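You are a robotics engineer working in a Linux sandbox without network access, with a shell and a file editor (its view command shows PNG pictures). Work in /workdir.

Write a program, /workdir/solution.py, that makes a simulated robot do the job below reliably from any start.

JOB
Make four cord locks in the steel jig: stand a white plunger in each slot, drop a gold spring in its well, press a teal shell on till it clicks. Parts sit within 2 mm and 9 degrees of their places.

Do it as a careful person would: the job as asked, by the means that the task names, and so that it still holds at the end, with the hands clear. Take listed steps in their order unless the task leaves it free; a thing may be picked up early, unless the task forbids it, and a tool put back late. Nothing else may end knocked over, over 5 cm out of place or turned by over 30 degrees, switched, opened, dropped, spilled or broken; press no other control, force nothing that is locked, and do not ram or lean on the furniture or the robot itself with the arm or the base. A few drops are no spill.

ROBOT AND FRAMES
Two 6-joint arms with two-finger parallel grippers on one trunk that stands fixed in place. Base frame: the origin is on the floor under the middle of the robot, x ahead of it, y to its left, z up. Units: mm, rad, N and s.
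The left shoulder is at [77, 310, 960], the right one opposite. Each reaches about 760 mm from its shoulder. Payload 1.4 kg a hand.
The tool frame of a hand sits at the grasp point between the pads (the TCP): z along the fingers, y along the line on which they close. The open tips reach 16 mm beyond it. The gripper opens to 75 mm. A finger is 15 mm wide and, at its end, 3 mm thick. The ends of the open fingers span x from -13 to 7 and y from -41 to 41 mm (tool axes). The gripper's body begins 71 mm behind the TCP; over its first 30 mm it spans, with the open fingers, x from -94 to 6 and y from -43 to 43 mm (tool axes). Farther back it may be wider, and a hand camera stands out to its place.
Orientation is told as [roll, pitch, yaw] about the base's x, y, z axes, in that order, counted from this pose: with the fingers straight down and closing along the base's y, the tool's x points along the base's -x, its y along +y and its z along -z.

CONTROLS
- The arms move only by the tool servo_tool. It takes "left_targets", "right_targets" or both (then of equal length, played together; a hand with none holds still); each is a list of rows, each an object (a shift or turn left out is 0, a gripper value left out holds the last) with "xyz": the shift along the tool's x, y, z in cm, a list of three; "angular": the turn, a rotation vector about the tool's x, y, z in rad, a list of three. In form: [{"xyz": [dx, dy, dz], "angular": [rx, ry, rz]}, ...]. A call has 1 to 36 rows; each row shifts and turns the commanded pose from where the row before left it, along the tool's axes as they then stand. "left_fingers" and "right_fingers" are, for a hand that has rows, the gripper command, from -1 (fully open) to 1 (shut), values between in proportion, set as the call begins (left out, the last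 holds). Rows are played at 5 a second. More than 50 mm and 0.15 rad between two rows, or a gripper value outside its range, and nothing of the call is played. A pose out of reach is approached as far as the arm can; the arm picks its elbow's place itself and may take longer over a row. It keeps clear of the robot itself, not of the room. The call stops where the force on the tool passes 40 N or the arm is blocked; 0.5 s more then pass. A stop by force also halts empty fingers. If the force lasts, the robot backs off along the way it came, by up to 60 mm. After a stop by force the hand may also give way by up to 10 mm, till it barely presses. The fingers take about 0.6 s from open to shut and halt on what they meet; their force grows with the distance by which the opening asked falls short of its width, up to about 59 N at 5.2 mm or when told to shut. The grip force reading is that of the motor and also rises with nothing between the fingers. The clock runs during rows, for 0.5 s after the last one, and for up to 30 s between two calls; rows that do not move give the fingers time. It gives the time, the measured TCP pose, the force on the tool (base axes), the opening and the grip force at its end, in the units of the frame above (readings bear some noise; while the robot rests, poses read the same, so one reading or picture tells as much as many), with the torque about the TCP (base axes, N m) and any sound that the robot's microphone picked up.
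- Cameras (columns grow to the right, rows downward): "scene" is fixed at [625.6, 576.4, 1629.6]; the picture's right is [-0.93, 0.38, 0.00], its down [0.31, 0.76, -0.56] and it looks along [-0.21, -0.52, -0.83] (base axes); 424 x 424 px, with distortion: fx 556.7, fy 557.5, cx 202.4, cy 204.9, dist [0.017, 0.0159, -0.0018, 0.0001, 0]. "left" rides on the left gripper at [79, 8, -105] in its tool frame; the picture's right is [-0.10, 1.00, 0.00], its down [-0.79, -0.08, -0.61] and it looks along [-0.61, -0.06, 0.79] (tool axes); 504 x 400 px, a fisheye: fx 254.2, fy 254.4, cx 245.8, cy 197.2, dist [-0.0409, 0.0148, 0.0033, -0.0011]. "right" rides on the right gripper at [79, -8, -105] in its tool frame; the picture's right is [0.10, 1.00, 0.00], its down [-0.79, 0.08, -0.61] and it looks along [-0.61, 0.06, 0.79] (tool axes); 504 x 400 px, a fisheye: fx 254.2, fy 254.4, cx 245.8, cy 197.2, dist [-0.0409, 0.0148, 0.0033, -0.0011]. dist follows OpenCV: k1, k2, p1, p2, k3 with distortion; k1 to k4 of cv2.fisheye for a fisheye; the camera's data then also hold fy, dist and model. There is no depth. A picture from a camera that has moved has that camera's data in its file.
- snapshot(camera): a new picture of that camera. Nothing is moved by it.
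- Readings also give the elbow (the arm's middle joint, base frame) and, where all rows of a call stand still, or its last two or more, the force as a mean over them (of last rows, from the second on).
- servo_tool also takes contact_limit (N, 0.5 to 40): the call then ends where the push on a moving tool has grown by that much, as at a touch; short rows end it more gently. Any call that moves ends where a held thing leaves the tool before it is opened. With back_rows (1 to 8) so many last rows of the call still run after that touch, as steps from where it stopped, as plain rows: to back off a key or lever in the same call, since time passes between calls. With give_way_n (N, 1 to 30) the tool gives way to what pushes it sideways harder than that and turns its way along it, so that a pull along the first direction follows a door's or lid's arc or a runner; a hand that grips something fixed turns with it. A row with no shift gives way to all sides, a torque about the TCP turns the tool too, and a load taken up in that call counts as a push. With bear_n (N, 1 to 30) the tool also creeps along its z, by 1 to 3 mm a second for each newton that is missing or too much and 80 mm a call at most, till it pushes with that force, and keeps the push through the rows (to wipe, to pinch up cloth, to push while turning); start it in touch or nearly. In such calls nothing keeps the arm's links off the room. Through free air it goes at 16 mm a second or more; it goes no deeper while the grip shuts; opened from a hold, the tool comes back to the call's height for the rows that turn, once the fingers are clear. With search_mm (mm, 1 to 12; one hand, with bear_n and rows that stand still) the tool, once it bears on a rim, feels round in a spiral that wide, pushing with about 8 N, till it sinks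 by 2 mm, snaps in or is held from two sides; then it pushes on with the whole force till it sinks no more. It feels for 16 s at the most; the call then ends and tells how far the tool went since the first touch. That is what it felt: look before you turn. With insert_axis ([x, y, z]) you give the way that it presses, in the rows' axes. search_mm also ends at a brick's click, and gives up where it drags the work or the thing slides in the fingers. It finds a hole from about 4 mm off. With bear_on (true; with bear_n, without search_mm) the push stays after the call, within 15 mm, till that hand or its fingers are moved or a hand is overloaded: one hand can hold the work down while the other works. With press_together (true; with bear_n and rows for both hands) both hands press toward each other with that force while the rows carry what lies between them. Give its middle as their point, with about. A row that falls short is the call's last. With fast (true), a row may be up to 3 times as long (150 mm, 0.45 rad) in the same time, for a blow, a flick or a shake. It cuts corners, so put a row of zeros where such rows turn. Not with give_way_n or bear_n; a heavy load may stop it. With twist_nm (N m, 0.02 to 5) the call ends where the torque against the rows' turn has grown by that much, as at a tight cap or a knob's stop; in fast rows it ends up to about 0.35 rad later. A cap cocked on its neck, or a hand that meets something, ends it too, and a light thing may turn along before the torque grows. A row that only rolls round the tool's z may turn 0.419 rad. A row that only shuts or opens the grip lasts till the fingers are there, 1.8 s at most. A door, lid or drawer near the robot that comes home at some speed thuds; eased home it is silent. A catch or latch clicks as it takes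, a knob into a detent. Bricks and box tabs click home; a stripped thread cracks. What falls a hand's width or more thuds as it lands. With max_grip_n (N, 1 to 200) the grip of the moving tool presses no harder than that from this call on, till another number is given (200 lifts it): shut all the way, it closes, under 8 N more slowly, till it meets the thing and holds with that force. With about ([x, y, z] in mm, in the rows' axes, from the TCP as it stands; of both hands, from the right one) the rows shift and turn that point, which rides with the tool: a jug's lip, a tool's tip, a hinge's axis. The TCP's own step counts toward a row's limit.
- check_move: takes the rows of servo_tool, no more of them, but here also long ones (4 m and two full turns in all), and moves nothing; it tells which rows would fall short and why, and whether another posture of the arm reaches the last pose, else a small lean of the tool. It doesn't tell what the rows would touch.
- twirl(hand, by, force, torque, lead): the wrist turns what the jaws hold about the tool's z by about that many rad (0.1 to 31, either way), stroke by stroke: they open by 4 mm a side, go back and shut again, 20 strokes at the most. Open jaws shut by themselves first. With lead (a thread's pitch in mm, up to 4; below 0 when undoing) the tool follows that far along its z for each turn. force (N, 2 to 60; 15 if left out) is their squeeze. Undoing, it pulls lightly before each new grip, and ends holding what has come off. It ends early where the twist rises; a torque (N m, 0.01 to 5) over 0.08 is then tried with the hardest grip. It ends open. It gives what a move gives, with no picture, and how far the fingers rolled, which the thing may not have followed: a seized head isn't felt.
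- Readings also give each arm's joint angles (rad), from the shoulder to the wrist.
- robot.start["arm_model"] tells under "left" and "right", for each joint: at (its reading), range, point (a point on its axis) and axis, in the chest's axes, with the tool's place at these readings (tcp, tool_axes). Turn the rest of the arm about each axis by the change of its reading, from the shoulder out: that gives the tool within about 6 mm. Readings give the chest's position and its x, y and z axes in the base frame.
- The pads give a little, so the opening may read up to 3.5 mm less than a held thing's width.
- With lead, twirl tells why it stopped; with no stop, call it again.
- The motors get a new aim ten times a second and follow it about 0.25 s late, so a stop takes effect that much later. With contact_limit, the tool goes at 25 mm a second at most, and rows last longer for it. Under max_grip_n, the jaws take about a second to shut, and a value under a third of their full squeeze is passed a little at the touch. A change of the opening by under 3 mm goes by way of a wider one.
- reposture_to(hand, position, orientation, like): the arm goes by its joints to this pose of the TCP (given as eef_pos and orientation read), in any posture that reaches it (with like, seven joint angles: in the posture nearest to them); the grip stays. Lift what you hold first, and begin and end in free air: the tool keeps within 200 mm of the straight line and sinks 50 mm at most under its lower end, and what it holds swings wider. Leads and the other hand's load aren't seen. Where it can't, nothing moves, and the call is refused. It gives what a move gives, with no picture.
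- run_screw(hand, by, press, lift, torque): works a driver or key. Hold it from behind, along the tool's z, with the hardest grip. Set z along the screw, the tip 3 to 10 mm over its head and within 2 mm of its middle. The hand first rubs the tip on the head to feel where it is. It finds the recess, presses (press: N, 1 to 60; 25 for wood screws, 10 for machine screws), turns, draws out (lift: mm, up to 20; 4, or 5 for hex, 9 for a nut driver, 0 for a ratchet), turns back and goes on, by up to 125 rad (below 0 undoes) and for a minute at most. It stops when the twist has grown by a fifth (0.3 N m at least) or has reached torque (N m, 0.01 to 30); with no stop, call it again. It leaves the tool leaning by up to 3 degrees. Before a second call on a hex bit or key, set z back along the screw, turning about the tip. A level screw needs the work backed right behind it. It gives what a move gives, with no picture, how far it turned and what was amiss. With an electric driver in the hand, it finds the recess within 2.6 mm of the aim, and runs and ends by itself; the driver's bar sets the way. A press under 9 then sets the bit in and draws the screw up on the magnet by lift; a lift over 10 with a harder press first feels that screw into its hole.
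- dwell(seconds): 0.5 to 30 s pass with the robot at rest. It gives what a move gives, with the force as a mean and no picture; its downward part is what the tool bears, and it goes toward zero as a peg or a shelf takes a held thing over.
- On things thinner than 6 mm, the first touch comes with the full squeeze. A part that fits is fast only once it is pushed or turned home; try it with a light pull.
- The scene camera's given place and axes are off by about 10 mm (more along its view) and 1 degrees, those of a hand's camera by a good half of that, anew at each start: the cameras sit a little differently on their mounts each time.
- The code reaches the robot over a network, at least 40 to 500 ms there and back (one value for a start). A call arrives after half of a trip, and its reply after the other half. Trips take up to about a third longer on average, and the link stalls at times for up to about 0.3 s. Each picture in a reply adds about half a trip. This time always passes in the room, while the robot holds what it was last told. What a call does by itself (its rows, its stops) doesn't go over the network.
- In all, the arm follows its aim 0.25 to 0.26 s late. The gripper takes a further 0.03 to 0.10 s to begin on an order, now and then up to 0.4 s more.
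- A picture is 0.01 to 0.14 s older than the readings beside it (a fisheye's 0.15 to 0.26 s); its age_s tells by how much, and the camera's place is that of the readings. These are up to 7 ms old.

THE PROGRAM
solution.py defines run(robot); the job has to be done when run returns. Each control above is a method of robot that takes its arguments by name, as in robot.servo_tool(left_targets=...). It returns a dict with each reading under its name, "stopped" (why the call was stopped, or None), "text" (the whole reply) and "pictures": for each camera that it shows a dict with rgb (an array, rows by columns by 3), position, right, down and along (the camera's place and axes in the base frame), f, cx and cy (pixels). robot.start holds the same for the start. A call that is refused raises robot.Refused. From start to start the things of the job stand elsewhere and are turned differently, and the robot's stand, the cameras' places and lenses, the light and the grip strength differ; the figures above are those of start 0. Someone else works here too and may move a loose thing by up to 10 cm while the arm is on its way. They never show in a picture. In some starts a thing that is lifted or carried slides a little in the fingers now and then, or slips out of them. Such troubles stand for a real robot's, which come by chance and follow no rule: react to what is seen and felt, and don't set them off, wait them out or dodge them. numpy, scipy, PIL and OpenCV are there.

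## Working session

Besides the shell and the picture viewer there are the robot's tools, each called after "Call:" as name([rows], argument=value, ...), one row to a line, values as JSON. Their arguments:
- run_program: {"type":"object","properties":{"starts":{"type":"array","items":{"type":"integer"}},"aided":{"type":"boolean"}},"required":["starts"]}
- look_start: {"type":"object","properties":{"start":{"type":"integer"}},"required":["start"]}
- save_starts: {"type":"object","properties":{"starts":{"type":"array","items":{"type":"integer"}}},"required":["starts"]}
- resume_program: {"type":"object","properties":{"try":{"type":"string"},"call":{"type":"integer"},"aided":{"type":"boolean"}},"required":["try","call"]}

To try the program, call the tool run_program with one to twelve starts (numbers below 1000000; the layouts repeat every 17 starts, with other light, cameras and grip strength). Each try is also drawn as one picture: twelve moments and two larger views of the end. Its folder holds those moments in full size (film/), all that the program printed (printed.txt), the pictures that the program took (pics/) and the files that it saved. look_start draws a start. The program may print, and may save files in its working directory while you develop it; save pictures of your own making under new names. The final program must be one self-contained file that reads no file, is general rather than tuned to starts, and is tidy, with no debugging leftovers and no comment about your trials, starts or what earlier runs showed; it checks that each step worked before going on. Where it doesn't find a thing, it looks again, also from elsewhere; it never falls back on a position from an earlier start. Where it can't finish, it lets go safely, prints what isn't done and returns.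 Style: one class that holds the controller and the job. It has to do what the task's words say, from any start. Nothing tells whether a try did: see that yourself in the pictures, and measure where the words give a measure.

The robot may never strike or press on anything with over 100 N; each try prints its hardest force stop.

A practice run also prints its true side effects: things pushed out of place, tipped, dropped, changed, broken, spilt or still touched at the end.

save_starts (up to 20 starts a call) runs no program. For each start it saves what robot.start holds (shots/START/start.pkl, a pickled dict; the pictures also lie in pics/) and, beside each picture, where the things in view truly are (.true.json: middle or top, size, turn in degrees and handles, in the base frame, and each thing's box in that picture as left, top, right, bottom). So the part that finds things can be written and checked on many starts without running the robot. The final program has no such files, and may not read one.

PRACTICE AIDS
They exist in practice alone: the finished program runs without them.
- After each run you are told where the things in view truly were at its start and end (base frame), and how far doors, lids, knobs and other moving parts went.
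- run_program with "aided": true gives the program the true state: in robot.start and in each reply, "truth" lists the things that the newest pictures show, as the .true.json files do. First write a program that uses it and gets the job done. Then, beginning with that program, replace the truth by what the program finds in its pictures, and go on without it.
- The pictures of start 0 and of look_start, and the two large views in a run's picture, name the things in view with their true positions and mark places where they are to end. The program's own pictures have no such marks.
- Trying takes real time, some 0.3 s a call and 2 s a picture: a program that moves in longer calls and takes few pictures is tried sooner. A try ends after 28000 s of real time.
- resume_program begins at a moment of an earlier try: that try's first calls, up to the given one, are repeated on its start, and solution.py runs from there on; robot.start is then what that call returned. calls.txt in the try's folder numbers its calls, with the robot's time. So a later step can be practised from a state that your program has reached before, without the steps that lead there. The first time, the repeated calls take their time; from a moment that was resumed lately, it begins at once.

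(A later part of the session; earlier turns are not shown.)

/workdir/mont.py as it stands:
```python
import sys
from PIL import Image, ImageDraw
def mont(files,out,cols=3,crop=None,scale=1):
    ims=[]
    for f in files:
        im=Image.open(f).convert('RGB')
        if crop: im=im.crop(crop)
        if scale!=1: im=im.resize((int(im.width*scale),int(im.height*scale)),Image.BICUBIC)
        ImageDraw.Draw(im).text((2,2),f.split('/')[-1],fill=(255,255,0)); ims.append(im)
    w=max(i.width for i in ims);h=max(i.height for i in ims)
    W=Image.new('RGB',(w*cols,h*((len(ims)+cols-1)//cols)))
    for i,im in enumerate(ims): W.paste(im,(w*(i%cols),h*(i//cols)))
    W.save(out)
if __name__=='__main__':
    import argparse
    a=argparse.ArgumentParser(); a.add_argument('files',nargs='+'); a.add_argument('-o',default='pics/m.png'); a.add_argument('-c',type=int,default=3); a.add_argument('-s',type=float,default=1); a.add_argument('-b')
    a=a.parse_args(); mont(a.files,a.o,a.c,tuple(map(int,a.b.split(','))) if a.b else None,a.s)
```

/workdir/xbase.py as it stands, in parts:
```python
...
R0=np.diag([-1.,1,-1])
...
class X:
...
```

View /workdir/runs/005_start1/film.png

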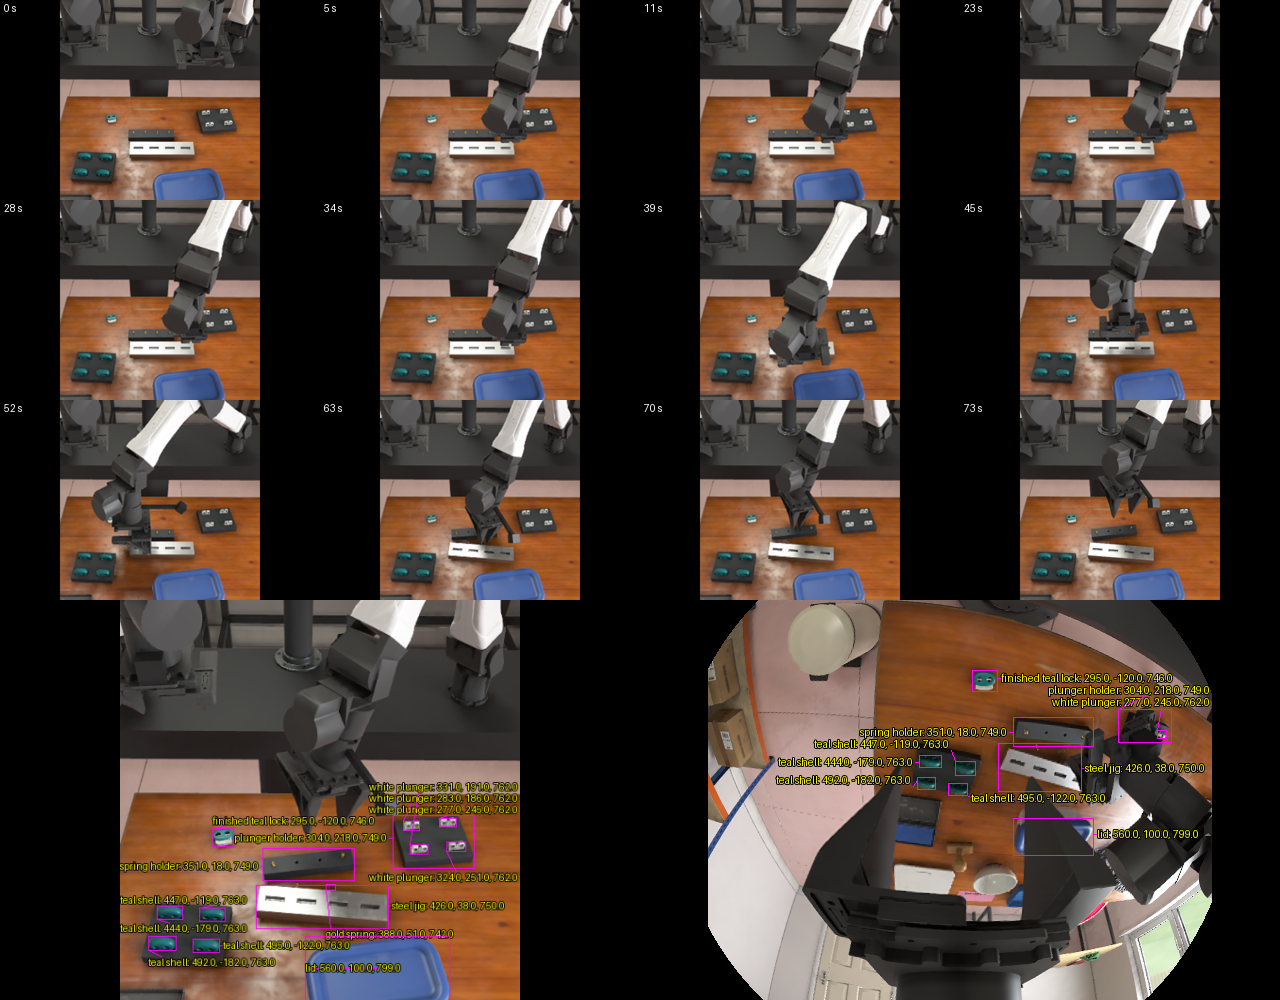

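```bash
cd /workdir; cat > vis.py <<'E'
import numpy as np, cv2, pickle
from scipy.spatial.transform import Rotation as Rot
from scipy import ndimage as ndi
from kin import rv, ori
class Cam:
    def __init__(s,pic):
        s.rgb=pic['rgb']; s.p=np.array(pic['position'],float)
        U,_,V=np.linalg.svd(np.array([pic['right'],pic['down'],pic['along']],float).T); s.R=U@V
        s.f=np.array([pic['f'],pic.get('fy',pic['f'])]); s.c=np.array([pic['cx'],pic['cy']]); s.k=np.array(pic['dist']); s.fish=pic['model']=='fisheye'
    def pix(s,X):
        if s.fish:
            r=np.hypot(X[...,0],X[...,1])+1e-9; t=np.arctan2(r,X[...,2]); t2=t*t;k=s.k
            d=t*(1+t2*(k[0]+t2*(k[1]+t2*(k[2]+t2*k[3]))))
            return X[...,:2]*(d/r)[...,None]*s.f+s.c
        x=X[...,:2]/X[...,2:]; r2=(x*x).sum(-1,keepdims=True)
        return x*(1+s.k[0]*r2+s.k[1]*r2*r2)*s.f+s.c
    def proj(s,P): return s.pix((np.asarray(P,float)-s.p)@s.R)
    def ray(s,uv):
        x=(np.asarray(uv,float)-s.c)/s.f; d=np.linalg.norm(x,axis=-1,keepdims=True)+1e-12; t=d.copy();k=s.k
        for i in range(8):
            t2=t*t; t=d/(1+t2*(k[0]+t2*(k[1]+t2*(k[2]+t2*k[3]))))
        return np.concatenate([x/d*np.sin(t),np.cos(t)],-1)
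    def hit(s,uv,z):
        r=s.ray(uv)@s.R.T; return s.p+r*((z-s.p[2])/r[...,2:])
    def rect(s,c,yaw,z,w,h,res):
        a,b=np.meshgrid(np.arange(-w/2,w/2,res),np.arange(h/2,-h/2,-res)); cs,sn=np.cos(yaw),np.sin(yaw)
        P=np.stack([c[0]+cs*a-sn*b,c[1]+sn*a+cs*b,a*0+z],-1); uv=s.proj(P).astype(np.float32)
        return cv2.remap(s.rgb,uv[...,0],uv[...,1],cv2.INTER_CUBIC)
def views(path):
    L=pickle.load(open(path,'rb')); out=[]; last=L[0][2]
    for i,(n,k,r) in enumerate(L):
        if 'left_eef_pos' in r: last=r
        if n=='snapshot':
            h=k['camera']; out.append((i,h,Cam(r['pictures'][h]),last))
    return out
def save(name,im): cv2.imwrite(name,im[...,::-1])
E
cat > t4.py <<'E'
from vis import *
V=views('runs/005_start1/log.pkl')[:10]
ims=[c.rect([415,40],-np.pi/2,760.6,240,100,1/3) for i,h,c,l in V]
for im in ims:
    cv2.rectangle(im,(int(26*3),int(28*3)),(int(214*3),int(72*3)),(0,255,0),1)
save('pics/m.png',np.vstack([np.hstack(ims[i:i+2]) for i in range(0,10,2)]))
E
python3 t4.py
```

```text
(no output)
```

View /workdir/pics/m.png

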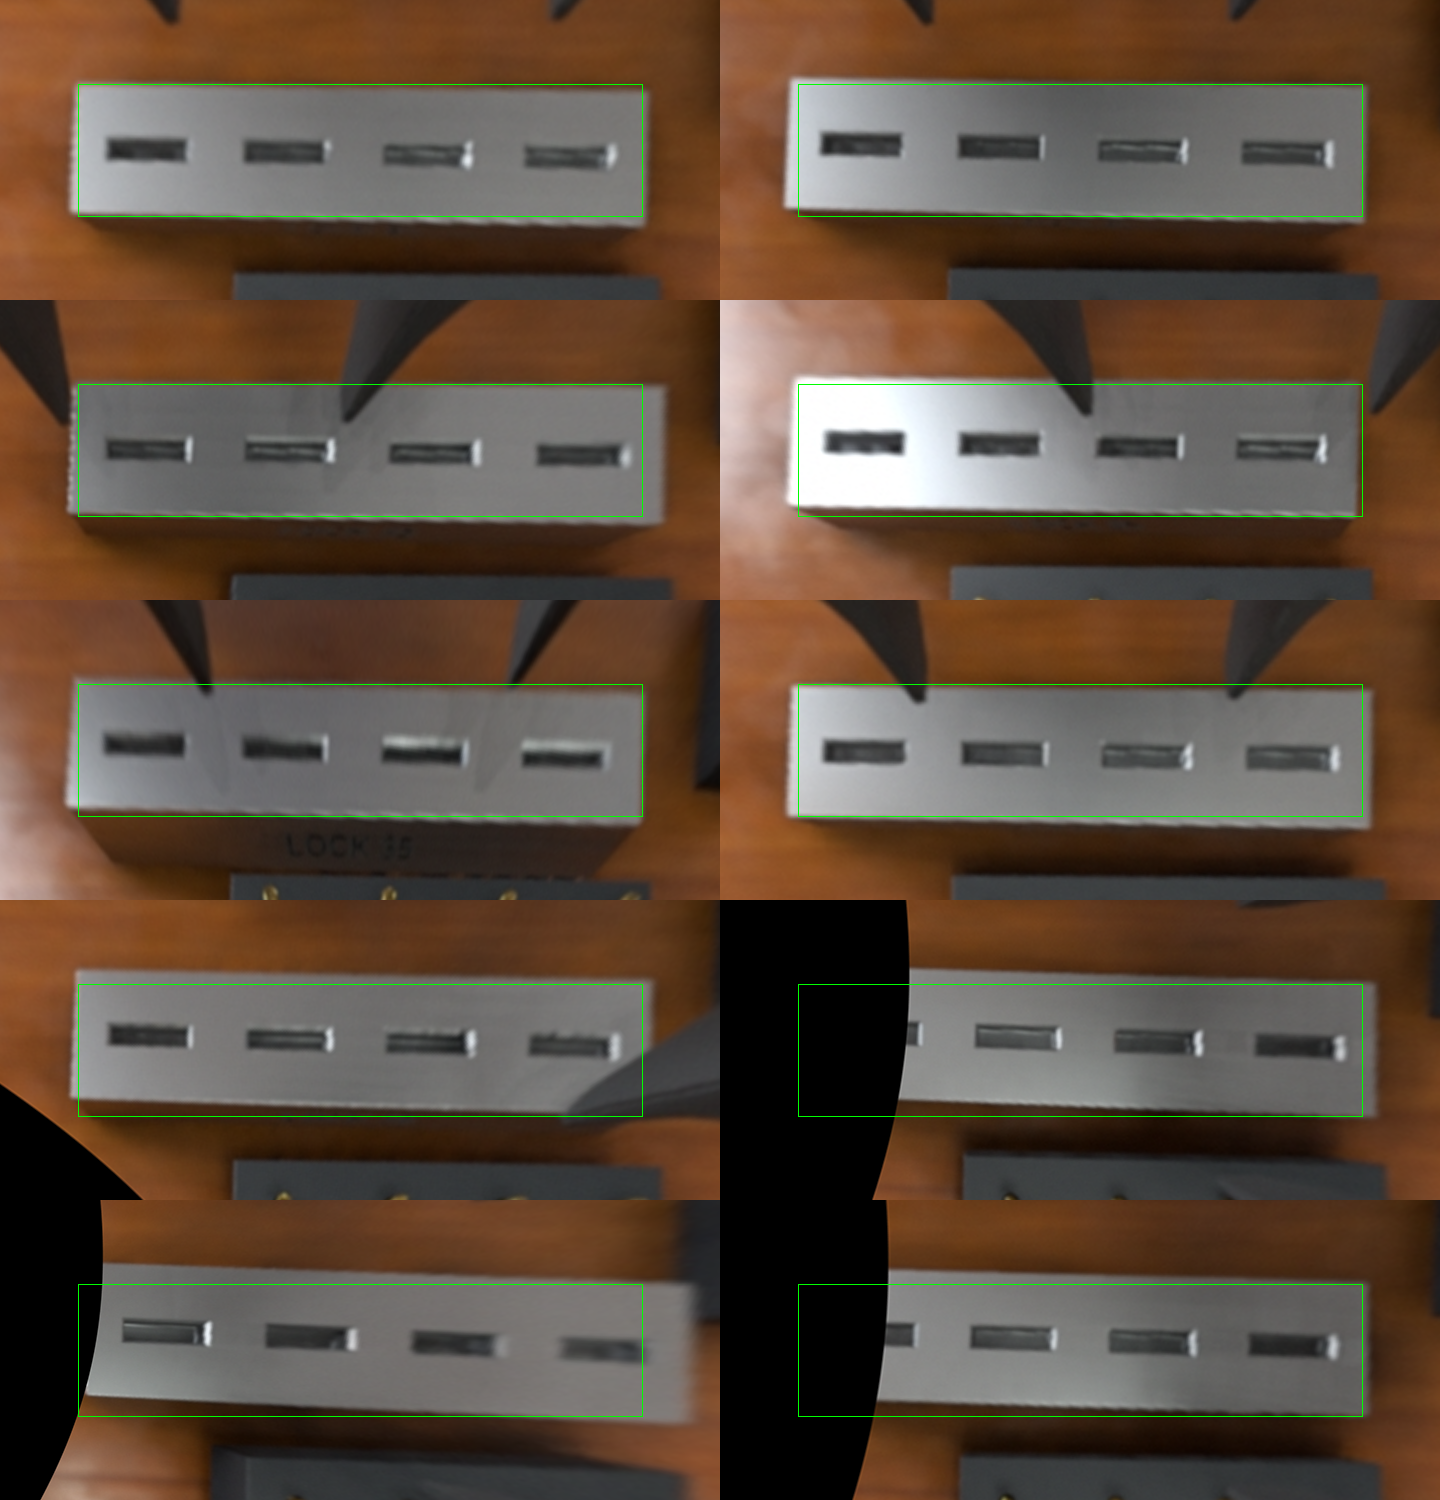

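```bash
cd /workdir; cat >> vis.py <<'E'
def outline(L,W,z=0.,step=4.,c=(0,0),gap=2.):
    P=[];T=[];N=[]
    for half,off,t,n in ((L/2,W/2,(1,0),(0,1)),(L/2,W/2,(1,0),(0,-1)),(W/2,L/2,(0,1),(1,0)),(W/2,L/2,(0,1),(-1,0))):
        k=max(2,int(2*(half-gap)/step)+1)
        for a in np.linspace(-half+gap,half-gap,k):
            P.append([c[0]+a*t[0]+off*n[0],c[1]+a*t[1]+off*n[1],z]);T.append([*t,0]);N.append([*n,0])
    return np.array(P),np.array(T,float),np.array(N,float)
def profiles(img,uv,t,n,rng,step=0.25,along=(-1.5,-0.5,0.5,1.5)):
    s=np.arange(-rng-1.5,rng+1.5+1e-6,step); acc=0
    for a in along:
        q=(uv[:,None]+a*t[:,None]+s[None,:,None]*n[:,None]).astype(np.float32)
        acc=acc+np.stack([ndi.map_coordinates(img[...,c],[q[...,1],q[...,0]],order=1,mode='nearest') for c in range(3)],-1)
    return s,acc/len(along)
def measure(cam,img,Rc,pc,P,T,N,rng):
    X=(P-pc)@Rc; uv=cam.pix(X); t=cam.pix(X+0.1*T@Rc)-uv; t/=np.linalg.norm(t,axis=1)[:,None]
    n=np.stack([t[:,1],-t[:,0]],1); n*=np.sign(((cam.pix(X+0.1*N@Rc)-uv)*n).sum(1))[:,None]
    s,pr=profiles(img,uv,t,n,rng)
    g=np.linalg.norm(ndi.gaussian_filter1d(pr,2.4,axis=1,order=1,mode='nearest'),axis=2)*4
    w=g*np.exp(-0.5*(s/rng)**2); w[:,np.abs(s)>rng]=0
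    pk=np.zeros_like(g,bool); pk[:,1:-1]=(g[:,1:-1]>=g[:,:-2])&(g[:,1:-1]>g[:,2:])
    i=np.argmax(w*pk,1); ok=(i>0); i=np.clip(i,1,len(s)-2); r=np.arange(len(i))
    a,b,c=g[r,i-1],g[r,i],g[r,i+1]; d=s[i]+0.25*0.5*(a-c)/np.minimum(a-2*b+c,-1e-6)
    H,Wd=img.shape[:2]
    ok&=(uv[:,0]>4)&(uv[:,0]<Wd-5)&(uv[:,1]>4)&(uv[:,1]<H-5)&(np.linalg.norm(uv-cam.c,axis=1)<255)&(b>3)
    return uv+d[:,None]*n,n,ok,b
def fit(cam,P,T,N,Rc=None,pc=None,ranges=(14,9,6,4,2.5,2.5),prior=(10,0.05)):
    img=cam.rgb.astype(np.float32); R0,p0=(cam.R,cam.p) if Rc is None else (Rc,pc); x=np.zeros(6)
    def pose(x): return rv(x[3:])@R0,p0+x[:3]
    Pi=np.diag(np.repeat(1/np.array(prior)**2,3))
    for rng in ranges:
        m,n,ok,b=measure(cam,img,*pose(x),P,T,N,rng)
        def res(x):
            R,p=pose(x); return ((cam.pix((P-p)@R)-m)*n).sum(1)
        for it in range(5):
            r=res(x); J=np.stack([(res(x+e)-r)/e.sum() for e in np.diag([.01]*3+[1e-4]*3)],1)
            sc=max(0.3,rng/4/(1+it)); w=ok/(1+(r/sc)**2)**2/0.5**2
            A=J.T@(w[:,None]*J)+Pi; x=x-np.linalg.solve(A,J.T@(w*r)+Pi@x)
    r=res(x); inl=ok&(np.abs(r)<0.8)
    return (*pose(x),dict(r=r,ok=ok,inl=inl,m=m,n=n,cov=np.linalg.inv(A)))
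def place(M,c,yaw):
    R=rv(np.array([0,0,yaw])); return M[0]@R.T+c,M[1]@R.T,M[2]@R.T
E
cat > t4.py <<'E'
from vis import *
V=views('runs/005_start1/log.pkl')[:10]
M=place(outline(188,44),[415,40,760.6],-np.pi/2); ims=[]
for i,h,c,l in V:
    R,p,I=fit(c,*M)
    print(i,np.array(l[h+'_joint angles'])[[0,1,3,4,5,6]],(p-c.p).round(2),np.degrees(Rot.from_matrix(R@c.R.T).as_rotvec()).round(2),I['inl'].sum(),I['ok'].sum(),I['r'][I['inl']].std().round(2),np.sqrt(np.diag(I['cov'])).round(3))
    c.R,c.p=R,p
    ims.append(c.rect([415,40],-np.pi/2,760.6,200,60,1/4))
for im in ims:
    for x in (-69,-23,23,69): cv2.rectangle(im,(int((100+x-14.5)*4),int((30-4.5)*4)),(int((100+x+14.5)*4),int((30+4.5)*4)),(0,255,0),1)
save('pics/m.png',np.vstack([np.hstack(ims[i:i+2]) for i in range(0,10,2)]))
E
python3 t4.py
```

```text
41 [0.576 0.887 1.066 1.18  1.569 0.574] [ -1.32 -13.23  -5.04] [ 2.42 -1.14  2.05] 116 116 0.14 [1.11  2.133 0.609 0.008 0.006 0.003]
43 [0.552 1.042 0.934 1.162 1.569 0.553] [ -3.2  -12.42  -5.4 ] [ 2.44 -1.54  2.07] 116 116 0.13 [0.751 1.226 0.385 0.005 0.005 0.002]
45 [0.483 0.848 1.353 0.946 1.569 0.487] [-0.8  -9.47 -5.28] [ 1.92 -1.09  1.81] 113 114 0.18 [0.558 1.213 0.822 0.005 0.005 0.003]
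47 [0.661 1.1   0.864 1.171 1.567 0.654] [ -3.27 -11.75  -7.33] [ 2.15 -1.99  2.08] 113 114 0.16 [0.561 1.199 0.943 0.005 0.005 0.003]
49 [0.698 0.606 1.792 0.408 1.84  0.658] [  0.8  -10.86  -3.84] [ 0.9  -0.95  2.84] 114 116 0.17 [0.248 1.676 0.389 0.005 0.003 0.006]
51 [0.531 1.271 0.518 1.532 1.463 0.525] [ -2.53 -12.37  -6.78] [ 2.76 -1.83  1.6 ] 113 115 0.14 [1.171 1.518 0.458 0.006 0.007 0.002]
53 [ 0.716  0.876  1.229  0.935  1.655 -0.066] [-6.55 -9.49 -3.03] [ 1.71 -1.23  2.28] 107 111 0.14 [0.76  1.519 0.988 0.006 0.006 0.003]
55 [ 0.808  0.922  1.236  0.888  1.665 -0.761] [-8.95 -2.58 -0.95] [ 1.27 -1.7   2.17] 87 87 0.12 [2.159e+00 1.376e+00 7.260e-01 6.000e-03 1.600e-02 1.000e-03]
57 [ 0.611  0.599  1.84   0.34   1.293 -0.935] [-5.55 13.92 -7.57] [-1.44 -0.04  1.53] 72 94 0.21 [1.148 0.197 0.967 0.004 0.013 0.002]
59 [ 0.829  0.974  1.101  1.033  1.724 -0.74 ] [-8.98 -4.95 -1.15] [ 1.32 -1.78  1.83] 89 89 0.15 [2.886e+00 1.663e+00 8.910e-01 7.000e-03 1.800e-02 1.000e-03]
```

View /workdir/pics/m.png

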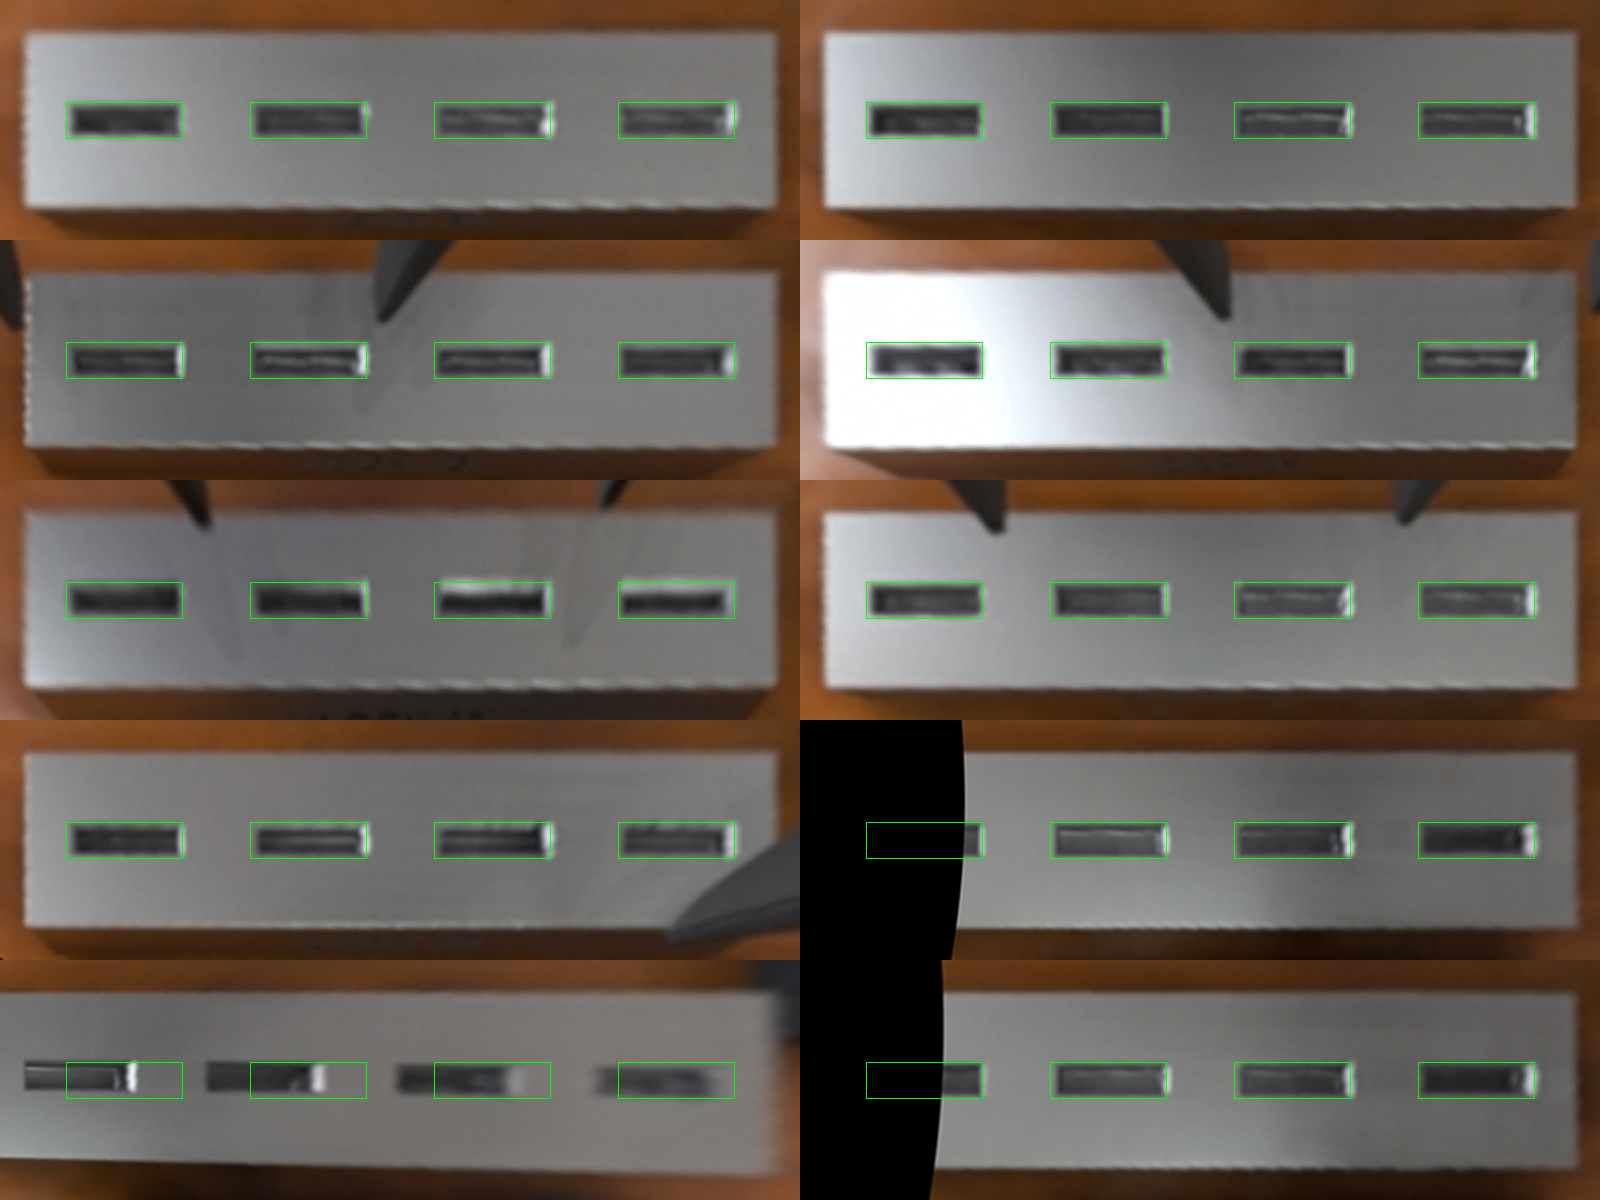

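```bash
cd /workdir; cat > xbase.py <<'E'
import numpy as np, pickle, time
from scipy.spatial.transform import Rotation as Rot
R0=np.diag([-1.,1,-1])
def ori(o): return Rot.from_euler('xyz',o).as_matrix()@R0
def rv(v):
    t=np.linalg.norm(v)
    if t<1e-12: return np.eye(3)
    x,y,z=np.asarray(v)/t; K=np.array([[0,-z,y],[z,0,-x],[-y,x,0]])
    return np.eye(3)+np.sin(t)*K+(1-np.cos(t))*K@K
def log3(R): return Rot.from_matrix(R).as_rotvec()
def toolR(yaw,tilt=0): return Rot.from_euler('yz',[-tilt,yaw],degrees=True).as_matrix()@R0
class Arm:
    def __init__(s,st,h):
        m=st['arm_model'][h]; I=[0,1,3,4,5,6]
        s.at=np.array(m['at'])[I]; s.rng=np.array(m['range'])[I]; c=np.array(st['chest position'])
        s.pt=np.array(m['point'])[I]+c; s.ax=np.array(m['axis'])[I]; s.ax/=np.linalg.norm(s.ax,axis=1)[:,None]
        s.tcp=np.array(m['tcp'])+c; s.R=Rot.from_matrix(np.array(m['tool_axes']).T).as_matrix()
        s.q0=np.array([0,0,1,1,1,0])*np.pi/2
        p,R,A,P=s.chain(s.q0); s.P0=P; s.sg=np.sign([A[0,2],A[4,0],A[5,2]])
        s.wrist=R.T@(np.array([P[5,0],P[5,1],P[4,2]])-p)
    def chain(s,q):
        R=np.eye(3);t=np.zeros(3);A=[];P=[]
        for i in range(6):
            A.append(R@s.ax[i]);P.append(R@s.pt[i]+t)
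            r=rv(s.ax[i]*(q[i]-s.at[i])); t=t+R@(s.pt[i]-r@s.pt[i]); R=R@r
        return R@s.tcp+t,R@s.R,np.array(A),np.array(P)
    def fk(s,q): return s.chain(q)[:2]
    def ik(s,p,R):
        P=s.P0; w=p+R@s.wrist-P[0]; az=np.arctan2(w[1],w[0])
        ph,a5,a6=Rot.from_matrix(rv([0,0,-az])@R@R0).as_euler('YXZ')
        d=P[3,2]-P[4,2]; r=np.hypot(w[0],w[1])-(P[1,0]-P[0,0])+d*np.sin(ph); z=w[2]+P[0,2]-P[1,2]+d*np.cos(ph)
        l1=P[2,2]-P[1,2]; f=P[3]-P[2]; l2=np.hypot(f[0],f[2]); c=(r*r+z*z-l1*l1-l2*l2)/(2*l1*l2)
        if abs(c)>=1: return None
        b=np.arccos(c); q2=np.arctan2(r,z)-np.arctan2(l2*np.sin(b),l1+l2*c); q3=b+np.arctan2(f[2],f[0])
        q=np.array([az*s.sg[0],q2,q3,np.pi+ph-q2-q3,np.pi/2+a5*s.sg[1],a6*s.sg[2]])
        return q if b>0.15 and np.all(q>s.rng[:,0]+.04) and np.all(q<s.rng[:,1]-.04) else None
class X:
    def __init__(s,robot):
        s.r=robot; s.last=robot.start; s.log=[('start',{},robot.start)]
        s.cmd={h:s.pose(h) for h in ('left','right')}; s.arm={h:Arm(robot.start,h) for h in s.cmd}
    def pose(s,h): return np.array(s.last[h+'_eef_pos'],float),ori(s.last[h+'_orientation'])
    def call(s,name,**k):
        r=getattr(s.r,name)(**k); s.log.append((name,k,r))
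        if 'left_eef_pos' in r: s.last=r
        return r
    def move(s,h,p,R=None,f=None,step=35,still=0,**k):
        p0,Ra=s.cmd[h]; p=np.array(p,float); a=s.arm[h]
        if R is None: R=Ra
        qa,qb=a.ik(p0,Ra),a.ik(p,R)
        if qb is None: print('unreachable',p); return None
        n=int(max(1,np.ceil(np.linalg.norm(p-p0)/step),np.ceil(np.linalg.norm(log3(Ra.T@R))/0.12)))
        if n>1 and np.abs(qa-qb).max()>0.25:
            n=max(n,int(np.abs(qa-qb).max()/0.12)+1)
            W=[a.fk(qa+(qb-qa)*i/n) for i in range(1,n)]+[(p,R)]
            for i,w in enumerate(W): w[0][2]=max(w[0][2],p0[2]+(p[2]-p0[2])*(i+1)/n)
        else: W=[(p0+(p-p0)*i/n,Ra@rv(log3(Ra.T@R)*i/n)) for i in range(1,n+1)]
        rows=[];pc,Rc=p0,Ra
        for w,Rw in W:
            rows.append({'xyz':list(Rc.T@(w-pc)/10),'angular':list(log3(Rc.T@Rw))}); pc,Rc=w,Rw
        k[h+'_targets']=rows+[{'xyz':[0,0,0]}]*still
        if f is not None: k[h+'_fingers']=f
        r=s.call('servo_tool',**k); s.cmd[h]=(p,R)
        q,Q=s.pose(h)
        print(len(s.log)-1,h[0],'t',r['time_s'],'cmd',p.round(2),'pos',q,'err',(q-p).round(1),np.degrees(log3(Q@R.T)).round(2),'F',r[h+'_contact_force'],'open',r[h+'_opening'],r[h+'_grip_force'],r['stopped'] or '')
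        if r['stopped']: s.cmd[h]=s.pose(h)
        return r
    def by(s,h,d,**k): return s.move(h,s.cmd[h][0]+np.array(d,float),**k)
    def snap(s,c): return s.call('snapshot',camera=c)
def run(robot):
    x=X(robot)
    try: go(x)
    finally: pickle.dump(x.log,open('log.pkl','wb'))
E
cat > t3.py <<'E'
from xbase import *
st=pickle.load(open('shots/1/start.pkl','rb'))
for h in ('left','right'):
    a=Arm(st,h)
    for q in ([0.6,0.3,1.5,0,1.3,1.5],[-0.2,0.9,1.0,1,1.9,-1.5]): print((a.ik(*a.fk(np.array(q)))-q).round(4))
E
python3 t3.py
cat xbase.py > solution.py; cat >> solution.py <<'E'
def go(x):
    T={t['name']:t for t in x.last['truth']}
    rng=np.random.default_rng(1)
    for h,sg in (('left',1),('right',-1)):
        o='left' if sg<0 else 'right'
        x.move(o,[260,-460*sg,980],toolR(0),f=-1)
        x.move(h,[380,120*sg,900],toolR(0),f=-1); x.snap(h)
        x.move(h,[380,120*sg,900],toolR(0),f=1,still=4); x.snap(h)
        for name in ('steel jig','plunger holder' if sg>0 else 'shell holder','spring holder'):
            c=np.array(T[name]['centre']); k=0
            while k<(8 if name=='steel jig' else 5):
                yaw=rng.uniform(-150,150); t=rng.uniform(-15,30); z=rng.uniform(805,830)
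                R=toolR(yaw,t); p=np.r_[c[:2]+rng.uniform(-25,25,2),z]-R@[15,0,0]*[1,1,0]
                if x.arm[h].ik(p+[0,0,15],R) is None or x.arm[h].ik(p,R) is None: continue
                x.move(h,p+[0,0,15],R,f=0.6); x.move(h,p,R); x.snap(h); k+=1
                if k==1:
                    q=x.arm[h].ik(p,R)
                    for s in (1,-1):
                        x.move(h,*x.arm[h].fk(q+s*np.array([.03,0,0,0,.05,.08]))); x.move(h,p,R); x.snap(h)
                x.move(h,p+[0,0,15],R)
E
```

```text
[-0.      0.0001 -0.0002  0.     -0.0001 -0.0001]
[-0.      0.0001 -0.0002  0.0001 -0.0001 -0.0001]
[ 0.0001 -0.0003  0.0002 -0.      0.      0.    ]
[ 0.0001 -0.0002  0.0001  0.      0.      0.0001]
```

Call:
run_program(starts=[3,8], aided=true)

```text
start 3: the program ran to its end; ended at 225 s after 190 calls; force stops 0; side effects: none; picture: runs/006_start3/film.png
truly, at the start (base frame, mm): steel jig middle [365.0, 40.0, 750.0], turned -90.0 degrees; white plunger middle [283.0, 287.0, 762.0], turned -110.0 degrees; white plunger middle [262.0, 231.0, 762.0], turned -110.0 degrees; white plunger middle [328.0, 270.0, 762.0], turned -110.0 degrees; white plunger middle [307.0, 214.0, 762.0], turned -110.0 degrees; teal shell middle [367.0, -103.0, 763.0], turned -97.0 degrees; teal shell middle [360.0, -162.0, 763.0], turned -97.0 degrees; teal shell middle [415.0, -108.0, 763.0], turned -97.0 degrees; teal shell middle [408.0, -168.0, 763.0], turned -97.0 degrees; spring holder middle [306.0, -68.0, 749.0], turned -92.0 degrees; plunger holder middle [295.0, 251.0, 749.0], turned -110.0 degrees; finished teal lock middle [245.0, -120.0, 746.0], turned -78.0 degrees; shell holder middle [388.0, -135.0, 749.0], turned -97.0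 degrees; lid middle [510.0, 100.0, 799.0], turned 98.0 degrees; lidded box for finished locks middle [510.0, 100.0, 770.0], turned 98.0 degrees; ink pad middle [570.0, -200.0, 748.0], turned 90.0 degrees
truly, at the end (base frame, mm): steel jig middle [365.0, 40.0, 750.0], turned -90.0 degrees; white plunger middle [283.0, 287.0, 762.0], turned -110.0 degrees; gold spring middle [308.0, -14.0, 760.0], turned 88.0 degrees; white plunger middle [262.0, 231.0, 762.0], turned -110.0 degrees; gold spring middle [306.0, -50.0, 760.0], turned 158.0 degrees; white plunger middle [328.0, 270.0, 762.0], turned -110.0 degrees; gold spring middle [305.0, -86.0, 760.0], turned -132.0 degrees; white plunger middle [307.0, 214.0, 762.0], turned -110.0 degrees; gold spring middle [304.0, -122.0, 760.0], turned -62.0 degrees; teal shell middle [367.0, -103.0, 763.0], turned -97.0 degrees; teal shell middle [360.0, -162.0, 763.0], turned -97.0 degrees; teal shell middle [415.0, -108.0, 763.0], turned -97.0 degrees; teal shell middle [408.0, -168.0, 763.0], turned -97.0 degrees; spring holder middle [306.0, -68.0, 749.0], turned -92.0 degrees; shell holder middle [388.0, -135.0, 749.0], turned -97.0 degrees; finished teal lock middle [245.0, -120.0, 746.0], turned -78.0 degrees
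.7 cmd [330.25 -77.76 810.23] pos [330.3 -76.6 813.3] err [0.  1.2 3.1] [-0.08  0.14 -0.26] F [0.4, -0.7, 1.3] open 15.2 0.0 
168 r t 196.8 cmd [325.88 -74.79 811.06] pos [325.9 -74.5 812. ] err [0.  0.3 0.9] [0.21 0.19 0.13] F [0.9, 0.5, 0.2] open 15.2 0.0 
169 r t 197.6 cmd [330.25 -77.76 810.23] pos [329.9 -78.4 810.3] err [-0.4 -0.6  0.1] [-0.41 -0.18 -0.06] F [-0.6, 0.6, 0.1] open 15.2 0.1 
171 r t 198.8 cmd [334.89 -80.4  809.49] pos [335.4 -81.2 809.4] err [ 0.5 -0.8 -0.1] [-0.13 -0.09 -0.16] F [-0.8, -0.3, -0.5] open 15.2 0.2 
172 r t 199.6 cmd [330.25 -77.76 810.23] pos [329.8 -78.2 809.7] err [-0.5 -0.4 -0.5] [0.09 0.09 0.2 ] F [2.8, 1.1, -1.3] open 15.2 0.1 
174 r t 200.7 cmd [330.25 -77.76 825.23] pos [331.1 -76.5 823.3] err [ 0.8  1.3 -1.9] [ 0.28 -0.08  0.36] F [1.1, 1.5, -2.2] open 15.2 0.1 
175 r t 205.6 cmd [330.16 -73.85 826.55] pos [329.3 -73.2 826.4] err [-0.9  0.6 -0.2] [0.29 0.17 0.28] F [-1.9, -2.8, 0.1] open 15.2 0.0 
176 r t 206.5 cmd [330.16 -73.85 811.55] pos [329.6 -73.7 811.9] err [-0.6  0.1  0.3] [0.18 0.34 0.11] F [-0.2, 0.4, 0.8] open 15.2 0.1 
178 r t 207.6 cmd [330.16 -73.85 826.55] pos [331.  -74.4 824.1] err [ 0.8 -0.6 -2.5] [ 0.26  0.33 -0.04] F [-0.1, 1.1, -1.3] open 15.2 0.1 
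179 r t 212.9 cmd [318.58 -77.09 829.07] pos [318.5 -78.6 827.8] err [-0.1 -1.5 -1.3] [-0.47 -0.01 -0.19] F [2.1, 2.0, -0.3] open 15.2 0.0 
180 r t 213.8 cmd [318.58 -77.09 814.07] pos [319.1 -77.7 815.4] err [ 0.5 -0.6  1.3] [-0.24 -0.17 -0.18] F [-0.8, 0.0, 1.5] open 15.2 0.2 
182 r t 214.9 cmd [318.58 -77.09 829.07] pos [318.  -78.4 826.4] err [-0.6 -1.3 -2.7] [-0.23 -0.29 -0.09] F [0.5, -1.0, -1.4] open 15.2 0.1 
183 r t 218.8 cmd [301.8  -86.   831.93] pos [302.5 -85.6 830.9] err [ 0.7  0.4 -1. ] [ 0.17 -0.45  0.27] F [-2.0, -2.2, 0.5] open 15.2 0.0 
184 r t 219.8 cmd [301.8  -86.   816.93] pos [299.8 -86.3 817.1] err [-2.  -0.3  0.2] [ 0.1  -0.07  0.26] F [0.4, 0.9, 0.3] open 15.2 0.0 
186 r t 220.9 cmd [301.8  -86.   831.93] pos [301.1 -86.5 829.4] err [-0.7 -0.5 -2.5] [ 0.21 -0.1   0.15] F [-1.4, -1.5, -1.2] open 15.2 0.1 
187 r t 223.0 cmd [325.46 -45.15 839.79] pos [326.4 -45.3 839.7] err [ 0.9 -0.1 -0.1] [-0.01 -0.5  -0.29] F [-3.0, -2.5, -0.2] open 15.2 0.1 
188 r t 223.9 cmd [325.46 -45.15 824.79] pos [326.4 -46.7 825.9] err [ 0.9 -1.5  1.1] [-0.25 -0.16 -0.24] F [-0.1, -0.4, 1.1] open 15.2 0.2 
190 r t 225.0 cmd [325.46 -45.15 839.79] pos [325.6 -45.9 837.8] err [ 0.1 -0.7 -2. ] [-0.29 -0.05 -0.01] F [0.1, 0.2, -1.7] open 15.2 0.0

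start 8: the program ran to its end; ended at 230 s after 190 calls; force stops 0; side effects: none; picture: runs/006_start8/film.png
truly, at the start (base frame, mm): steel jig middle [465.0, -60.0, 750.0], turned -90.0 degrees; white plunger middle [391.0, 158.0, 762.0], turned -84.0 degrees; white plunger middle [397.0, 98.0, 762.0], turned -84.0 degrees; white plunger middle [439.0, 163.0, 762.0], turned -84.0 degrees; white plunger middle [445.0, 104.0, 762.0], turned -84.0 degrees; teal shell middle [475.0, -217.0, 763.0], turned -93.0 degrees; teal shell middle [472.0, -277.0, 763.0], turned -93.0 degrees; teal shell middle [523.0, -219.0, 763.0], turned -93.0 degrees; teal shell middle [520.0, -279.0, 763.0], turned -93.0 degrees; finished teal lock middle [345.0, -220.0, 746.0], turned -78.0 degrees; spring holder middle [340.0, -28.0, 749.0], turned -121.0 degrees; shell holder middle [497.0, -248.0, 749.0], turned -93.0 degrees; plunger holder middle [418.0, 131.0, 749.0], turned -84.0 degrees; lid middle [610.0, 0.0, 799.0], turned 98.0 degrees; lidded box for finished locks middle [610.0, 0.0, 770.0], turned 98.0 degrees; ink pad middle [670.0, -300.0, 748.0], turned 90.0 degrees
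truly, at the end (base frame, mm): steel jig middle [465.0, -60.0, 750.0], turned -90.0 degrees; white plunger middle [391.0, 158.0, 762.0], turned -84.0 degrees; gold spring middle [368.0, 19.0, 760.0], turned 59.0 degrees; white plunger middle [397.0, 98.0, 762.0], turned -84.0 degrees; gold spring middle [349.0, -12.0, 760.0], turned 129.0 degrees; white plunger middle [439.0, 163.0, 762.0], turned -84.0 degrees; gold spring middle [331.0, -43.0, 760.0], turned -161.0 degrees; white plunger middle [445.0, 104.0, 762.0], turned -84.0 degrees; teal shell middle [475.0, -217.0, 763.0], turned -93.0 degrees; teal shell middle [472.0, -277.0, 763.0], turned -93.0 degrees; teal shell middle [523.0, -219.0, 763.0], turned -93.0 degrees; teal shell middle [520.0, -279.0, 763.0], turned -93.0 degrees; spring holder middle [340.0, -28.0, 749.0], turned -121.0 degrees; plunger holder middle [418.0, 131.0, 749.0], turned -84.0 degrees; finished teal lock middle [345.0, -220.0, 746.0], turned -78.0 degrees; narrow yellow prong middle [318.0, 513.0, 745.0], turned -94.0 degrees
66 r t 204.9 cmd [340.46 -12.34 818.53] pos [341.7 -12.1 820.5] err [1.2 0.2 2. ] [-0.15 -0.17 -0.1 ] F [0.0, 0.4, 2.1] open 15.1 0.2 
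168 r t 205.9 cmd [337.43  -6.45 817.87] pos [337.   -6.4 818.4] err [-0.4  0.1  0.5] [0.02 0.13 0.52] F [0.0, -1.0, -0.2] open 15.1 0.0 
169 r t 206.7 cmd [340.46 -12.34 818.53] pos [341.2 -13.1 819. ] err [ 0.7 -0.8  0.5] [-0.15 -0.17 -0.27] F [-0.2, 1.3, 0.3] open 15.1 0.1 
171 r t 207.7 cmd [343.84 -18.23 819.34] pos [344.6 -18.7 819.4] err [ 0.8 -0.5  0.1] [-0.36 -0.26 -0.33] F [1.1, 2.4, -0.3] open 15.1 0.2 
172 r t 208.7 cmd [340.46 -12.34 818.53] pos [341.3 -12.7 818.7] err [ 0.8 -0.4  0.2] [0.27 0.11 0.18] F [3.1, 2.4, -1.3] open 15.1 0.0 
174 r t 209.7 cmd [340.46 -12.34 833.53] pos [340.3 -13.1 831.6] err [-0.2 -0.8 -1.9] [0.33 0.12 0.25] F [0.1, -0.4, -1.3] open 15.1 0.0 
175 r t 212.7 cmd [335.53 -56.65 832.88] pos [335.4 -55.6 831.2] err [-0.1  1.1 -1.7] [0.21 0.37 0.29] F [0.0, -0.6, 0.3] open 15.1 0.1 
176 r t 213.6 cmd [335.53 -56.65 817.88] pos [334.8 -56.6 818.5] err [-0.7  0.1  0.6] [0.21 0.37 0.23] F [0.6, -0.1, 1.1] open 15.1 0.1 
178 r t 214.7 cmd [335.53 -56.65 832.88] pos [334.4 -56.9 830.7] err [-1.1 -0.2 -2.2] [0.03 0.52 0.3 ] F [0.3, 0.2, -1.3] open 15.1 0.1 
179 r t 217.5 cmd [354.87 -52.31 835.58] pos [355.2 -52.1 836.1] err [0.3 0.2 0.5] [-0.19 -0.17 -0.27] F [-3.5, -2.0, 1.1] open 15.1 0.0 
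180 r t 218.3 cmd [354.87 -52.31 820.58] pos [355.9 -52.5 822.1] err [ 1.  -0.2  1.5] [-0.28  0.07 -0.15] F [-0.9, -0.3, 1.3] open 15.1 0.0 
182 r t 219.4 cmd [354.87 -52.31 835.58] pos [355.3 -53.1 833.4] err [ 0.4 -0.8 -2.2] [-0.39  0.19 -0.22] F [0.2, -0.9, -0.4] open 15.1 0.1 
183 r t 223.4 cmd [353.11   7.61 840.69] pos [353.2   8.3 841.1] err [0.1 0.7 0.4] [ 0.48 -0.03 -0.44] F [-2.6, -4.0, -0.6] open 15.1 0.1 
184 r t 224.3 cmd [353.11   7.61 825.69] pos [352.    7.5 827.1] err [-1.1 -0.1  1.4] [ 0.35  0.06 -0.35] F [-0.1, 0.3, 1.1] open 15.1 0.1 
186 r t 225.3 cmd [353.11   7.61 840.69] pos [352.4   7.9 837.9] err [-0.7  0.3 -2.8] [ 0.14  0.25 -0.28] F [-0.2, -0.3, -0.7] open 15.1 0.0 
187 r t 227.5 cmd [346.66 -10.11 831.05] pos [346.3 -10.8 830.7] err [-0.4 -0.7 -0.3] [-0.47  0.1   0.33] F [1.2, 1.1, -0.6] open 15.1 0.1 
188 r t 228.4 cmd [346.66 -10.11 816.05] pos [347.2 -10.6 818.7] err [ 0.5 -0.5  2.7] [-0.13 -0.12  0.32] F [-1.2, 1.0, 1.0] open 15.1 0.0 
190 r t 229.4 cmd [346.66 -10.11 831.05] pos [346.2 -10.8 829.1] err [-0.5 -0.7 -1.9] [-0.3   0.03  0.32] F [0.1, 0.3, -2.5] open 15.1 0.0
```

```bash
cd /workdir; ls -la --time-style=full-iso runs/006_start3/log.pkl runs/006_start8/log.pkl solution.py; python3 mont.py $(ls runs/006_start3/pics/*.png | grep -v 000_ | awk 'NR%2==1' | head -20) -c 4 -s 0.8
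```

```text
-rw-r--r-- 1 agent agent 34024426 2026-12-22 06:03:20.936844952 +0000 runs/006_start3/log.pkl
-rw-r--r-- 1 agent agent 34034946 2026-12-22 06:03:38.820844149 +0000 runs/006_start8/log.pkl
-rw-r--r-- 1 agent agent     5112 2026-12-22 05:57:48.012353031 +0000 solution.py
```

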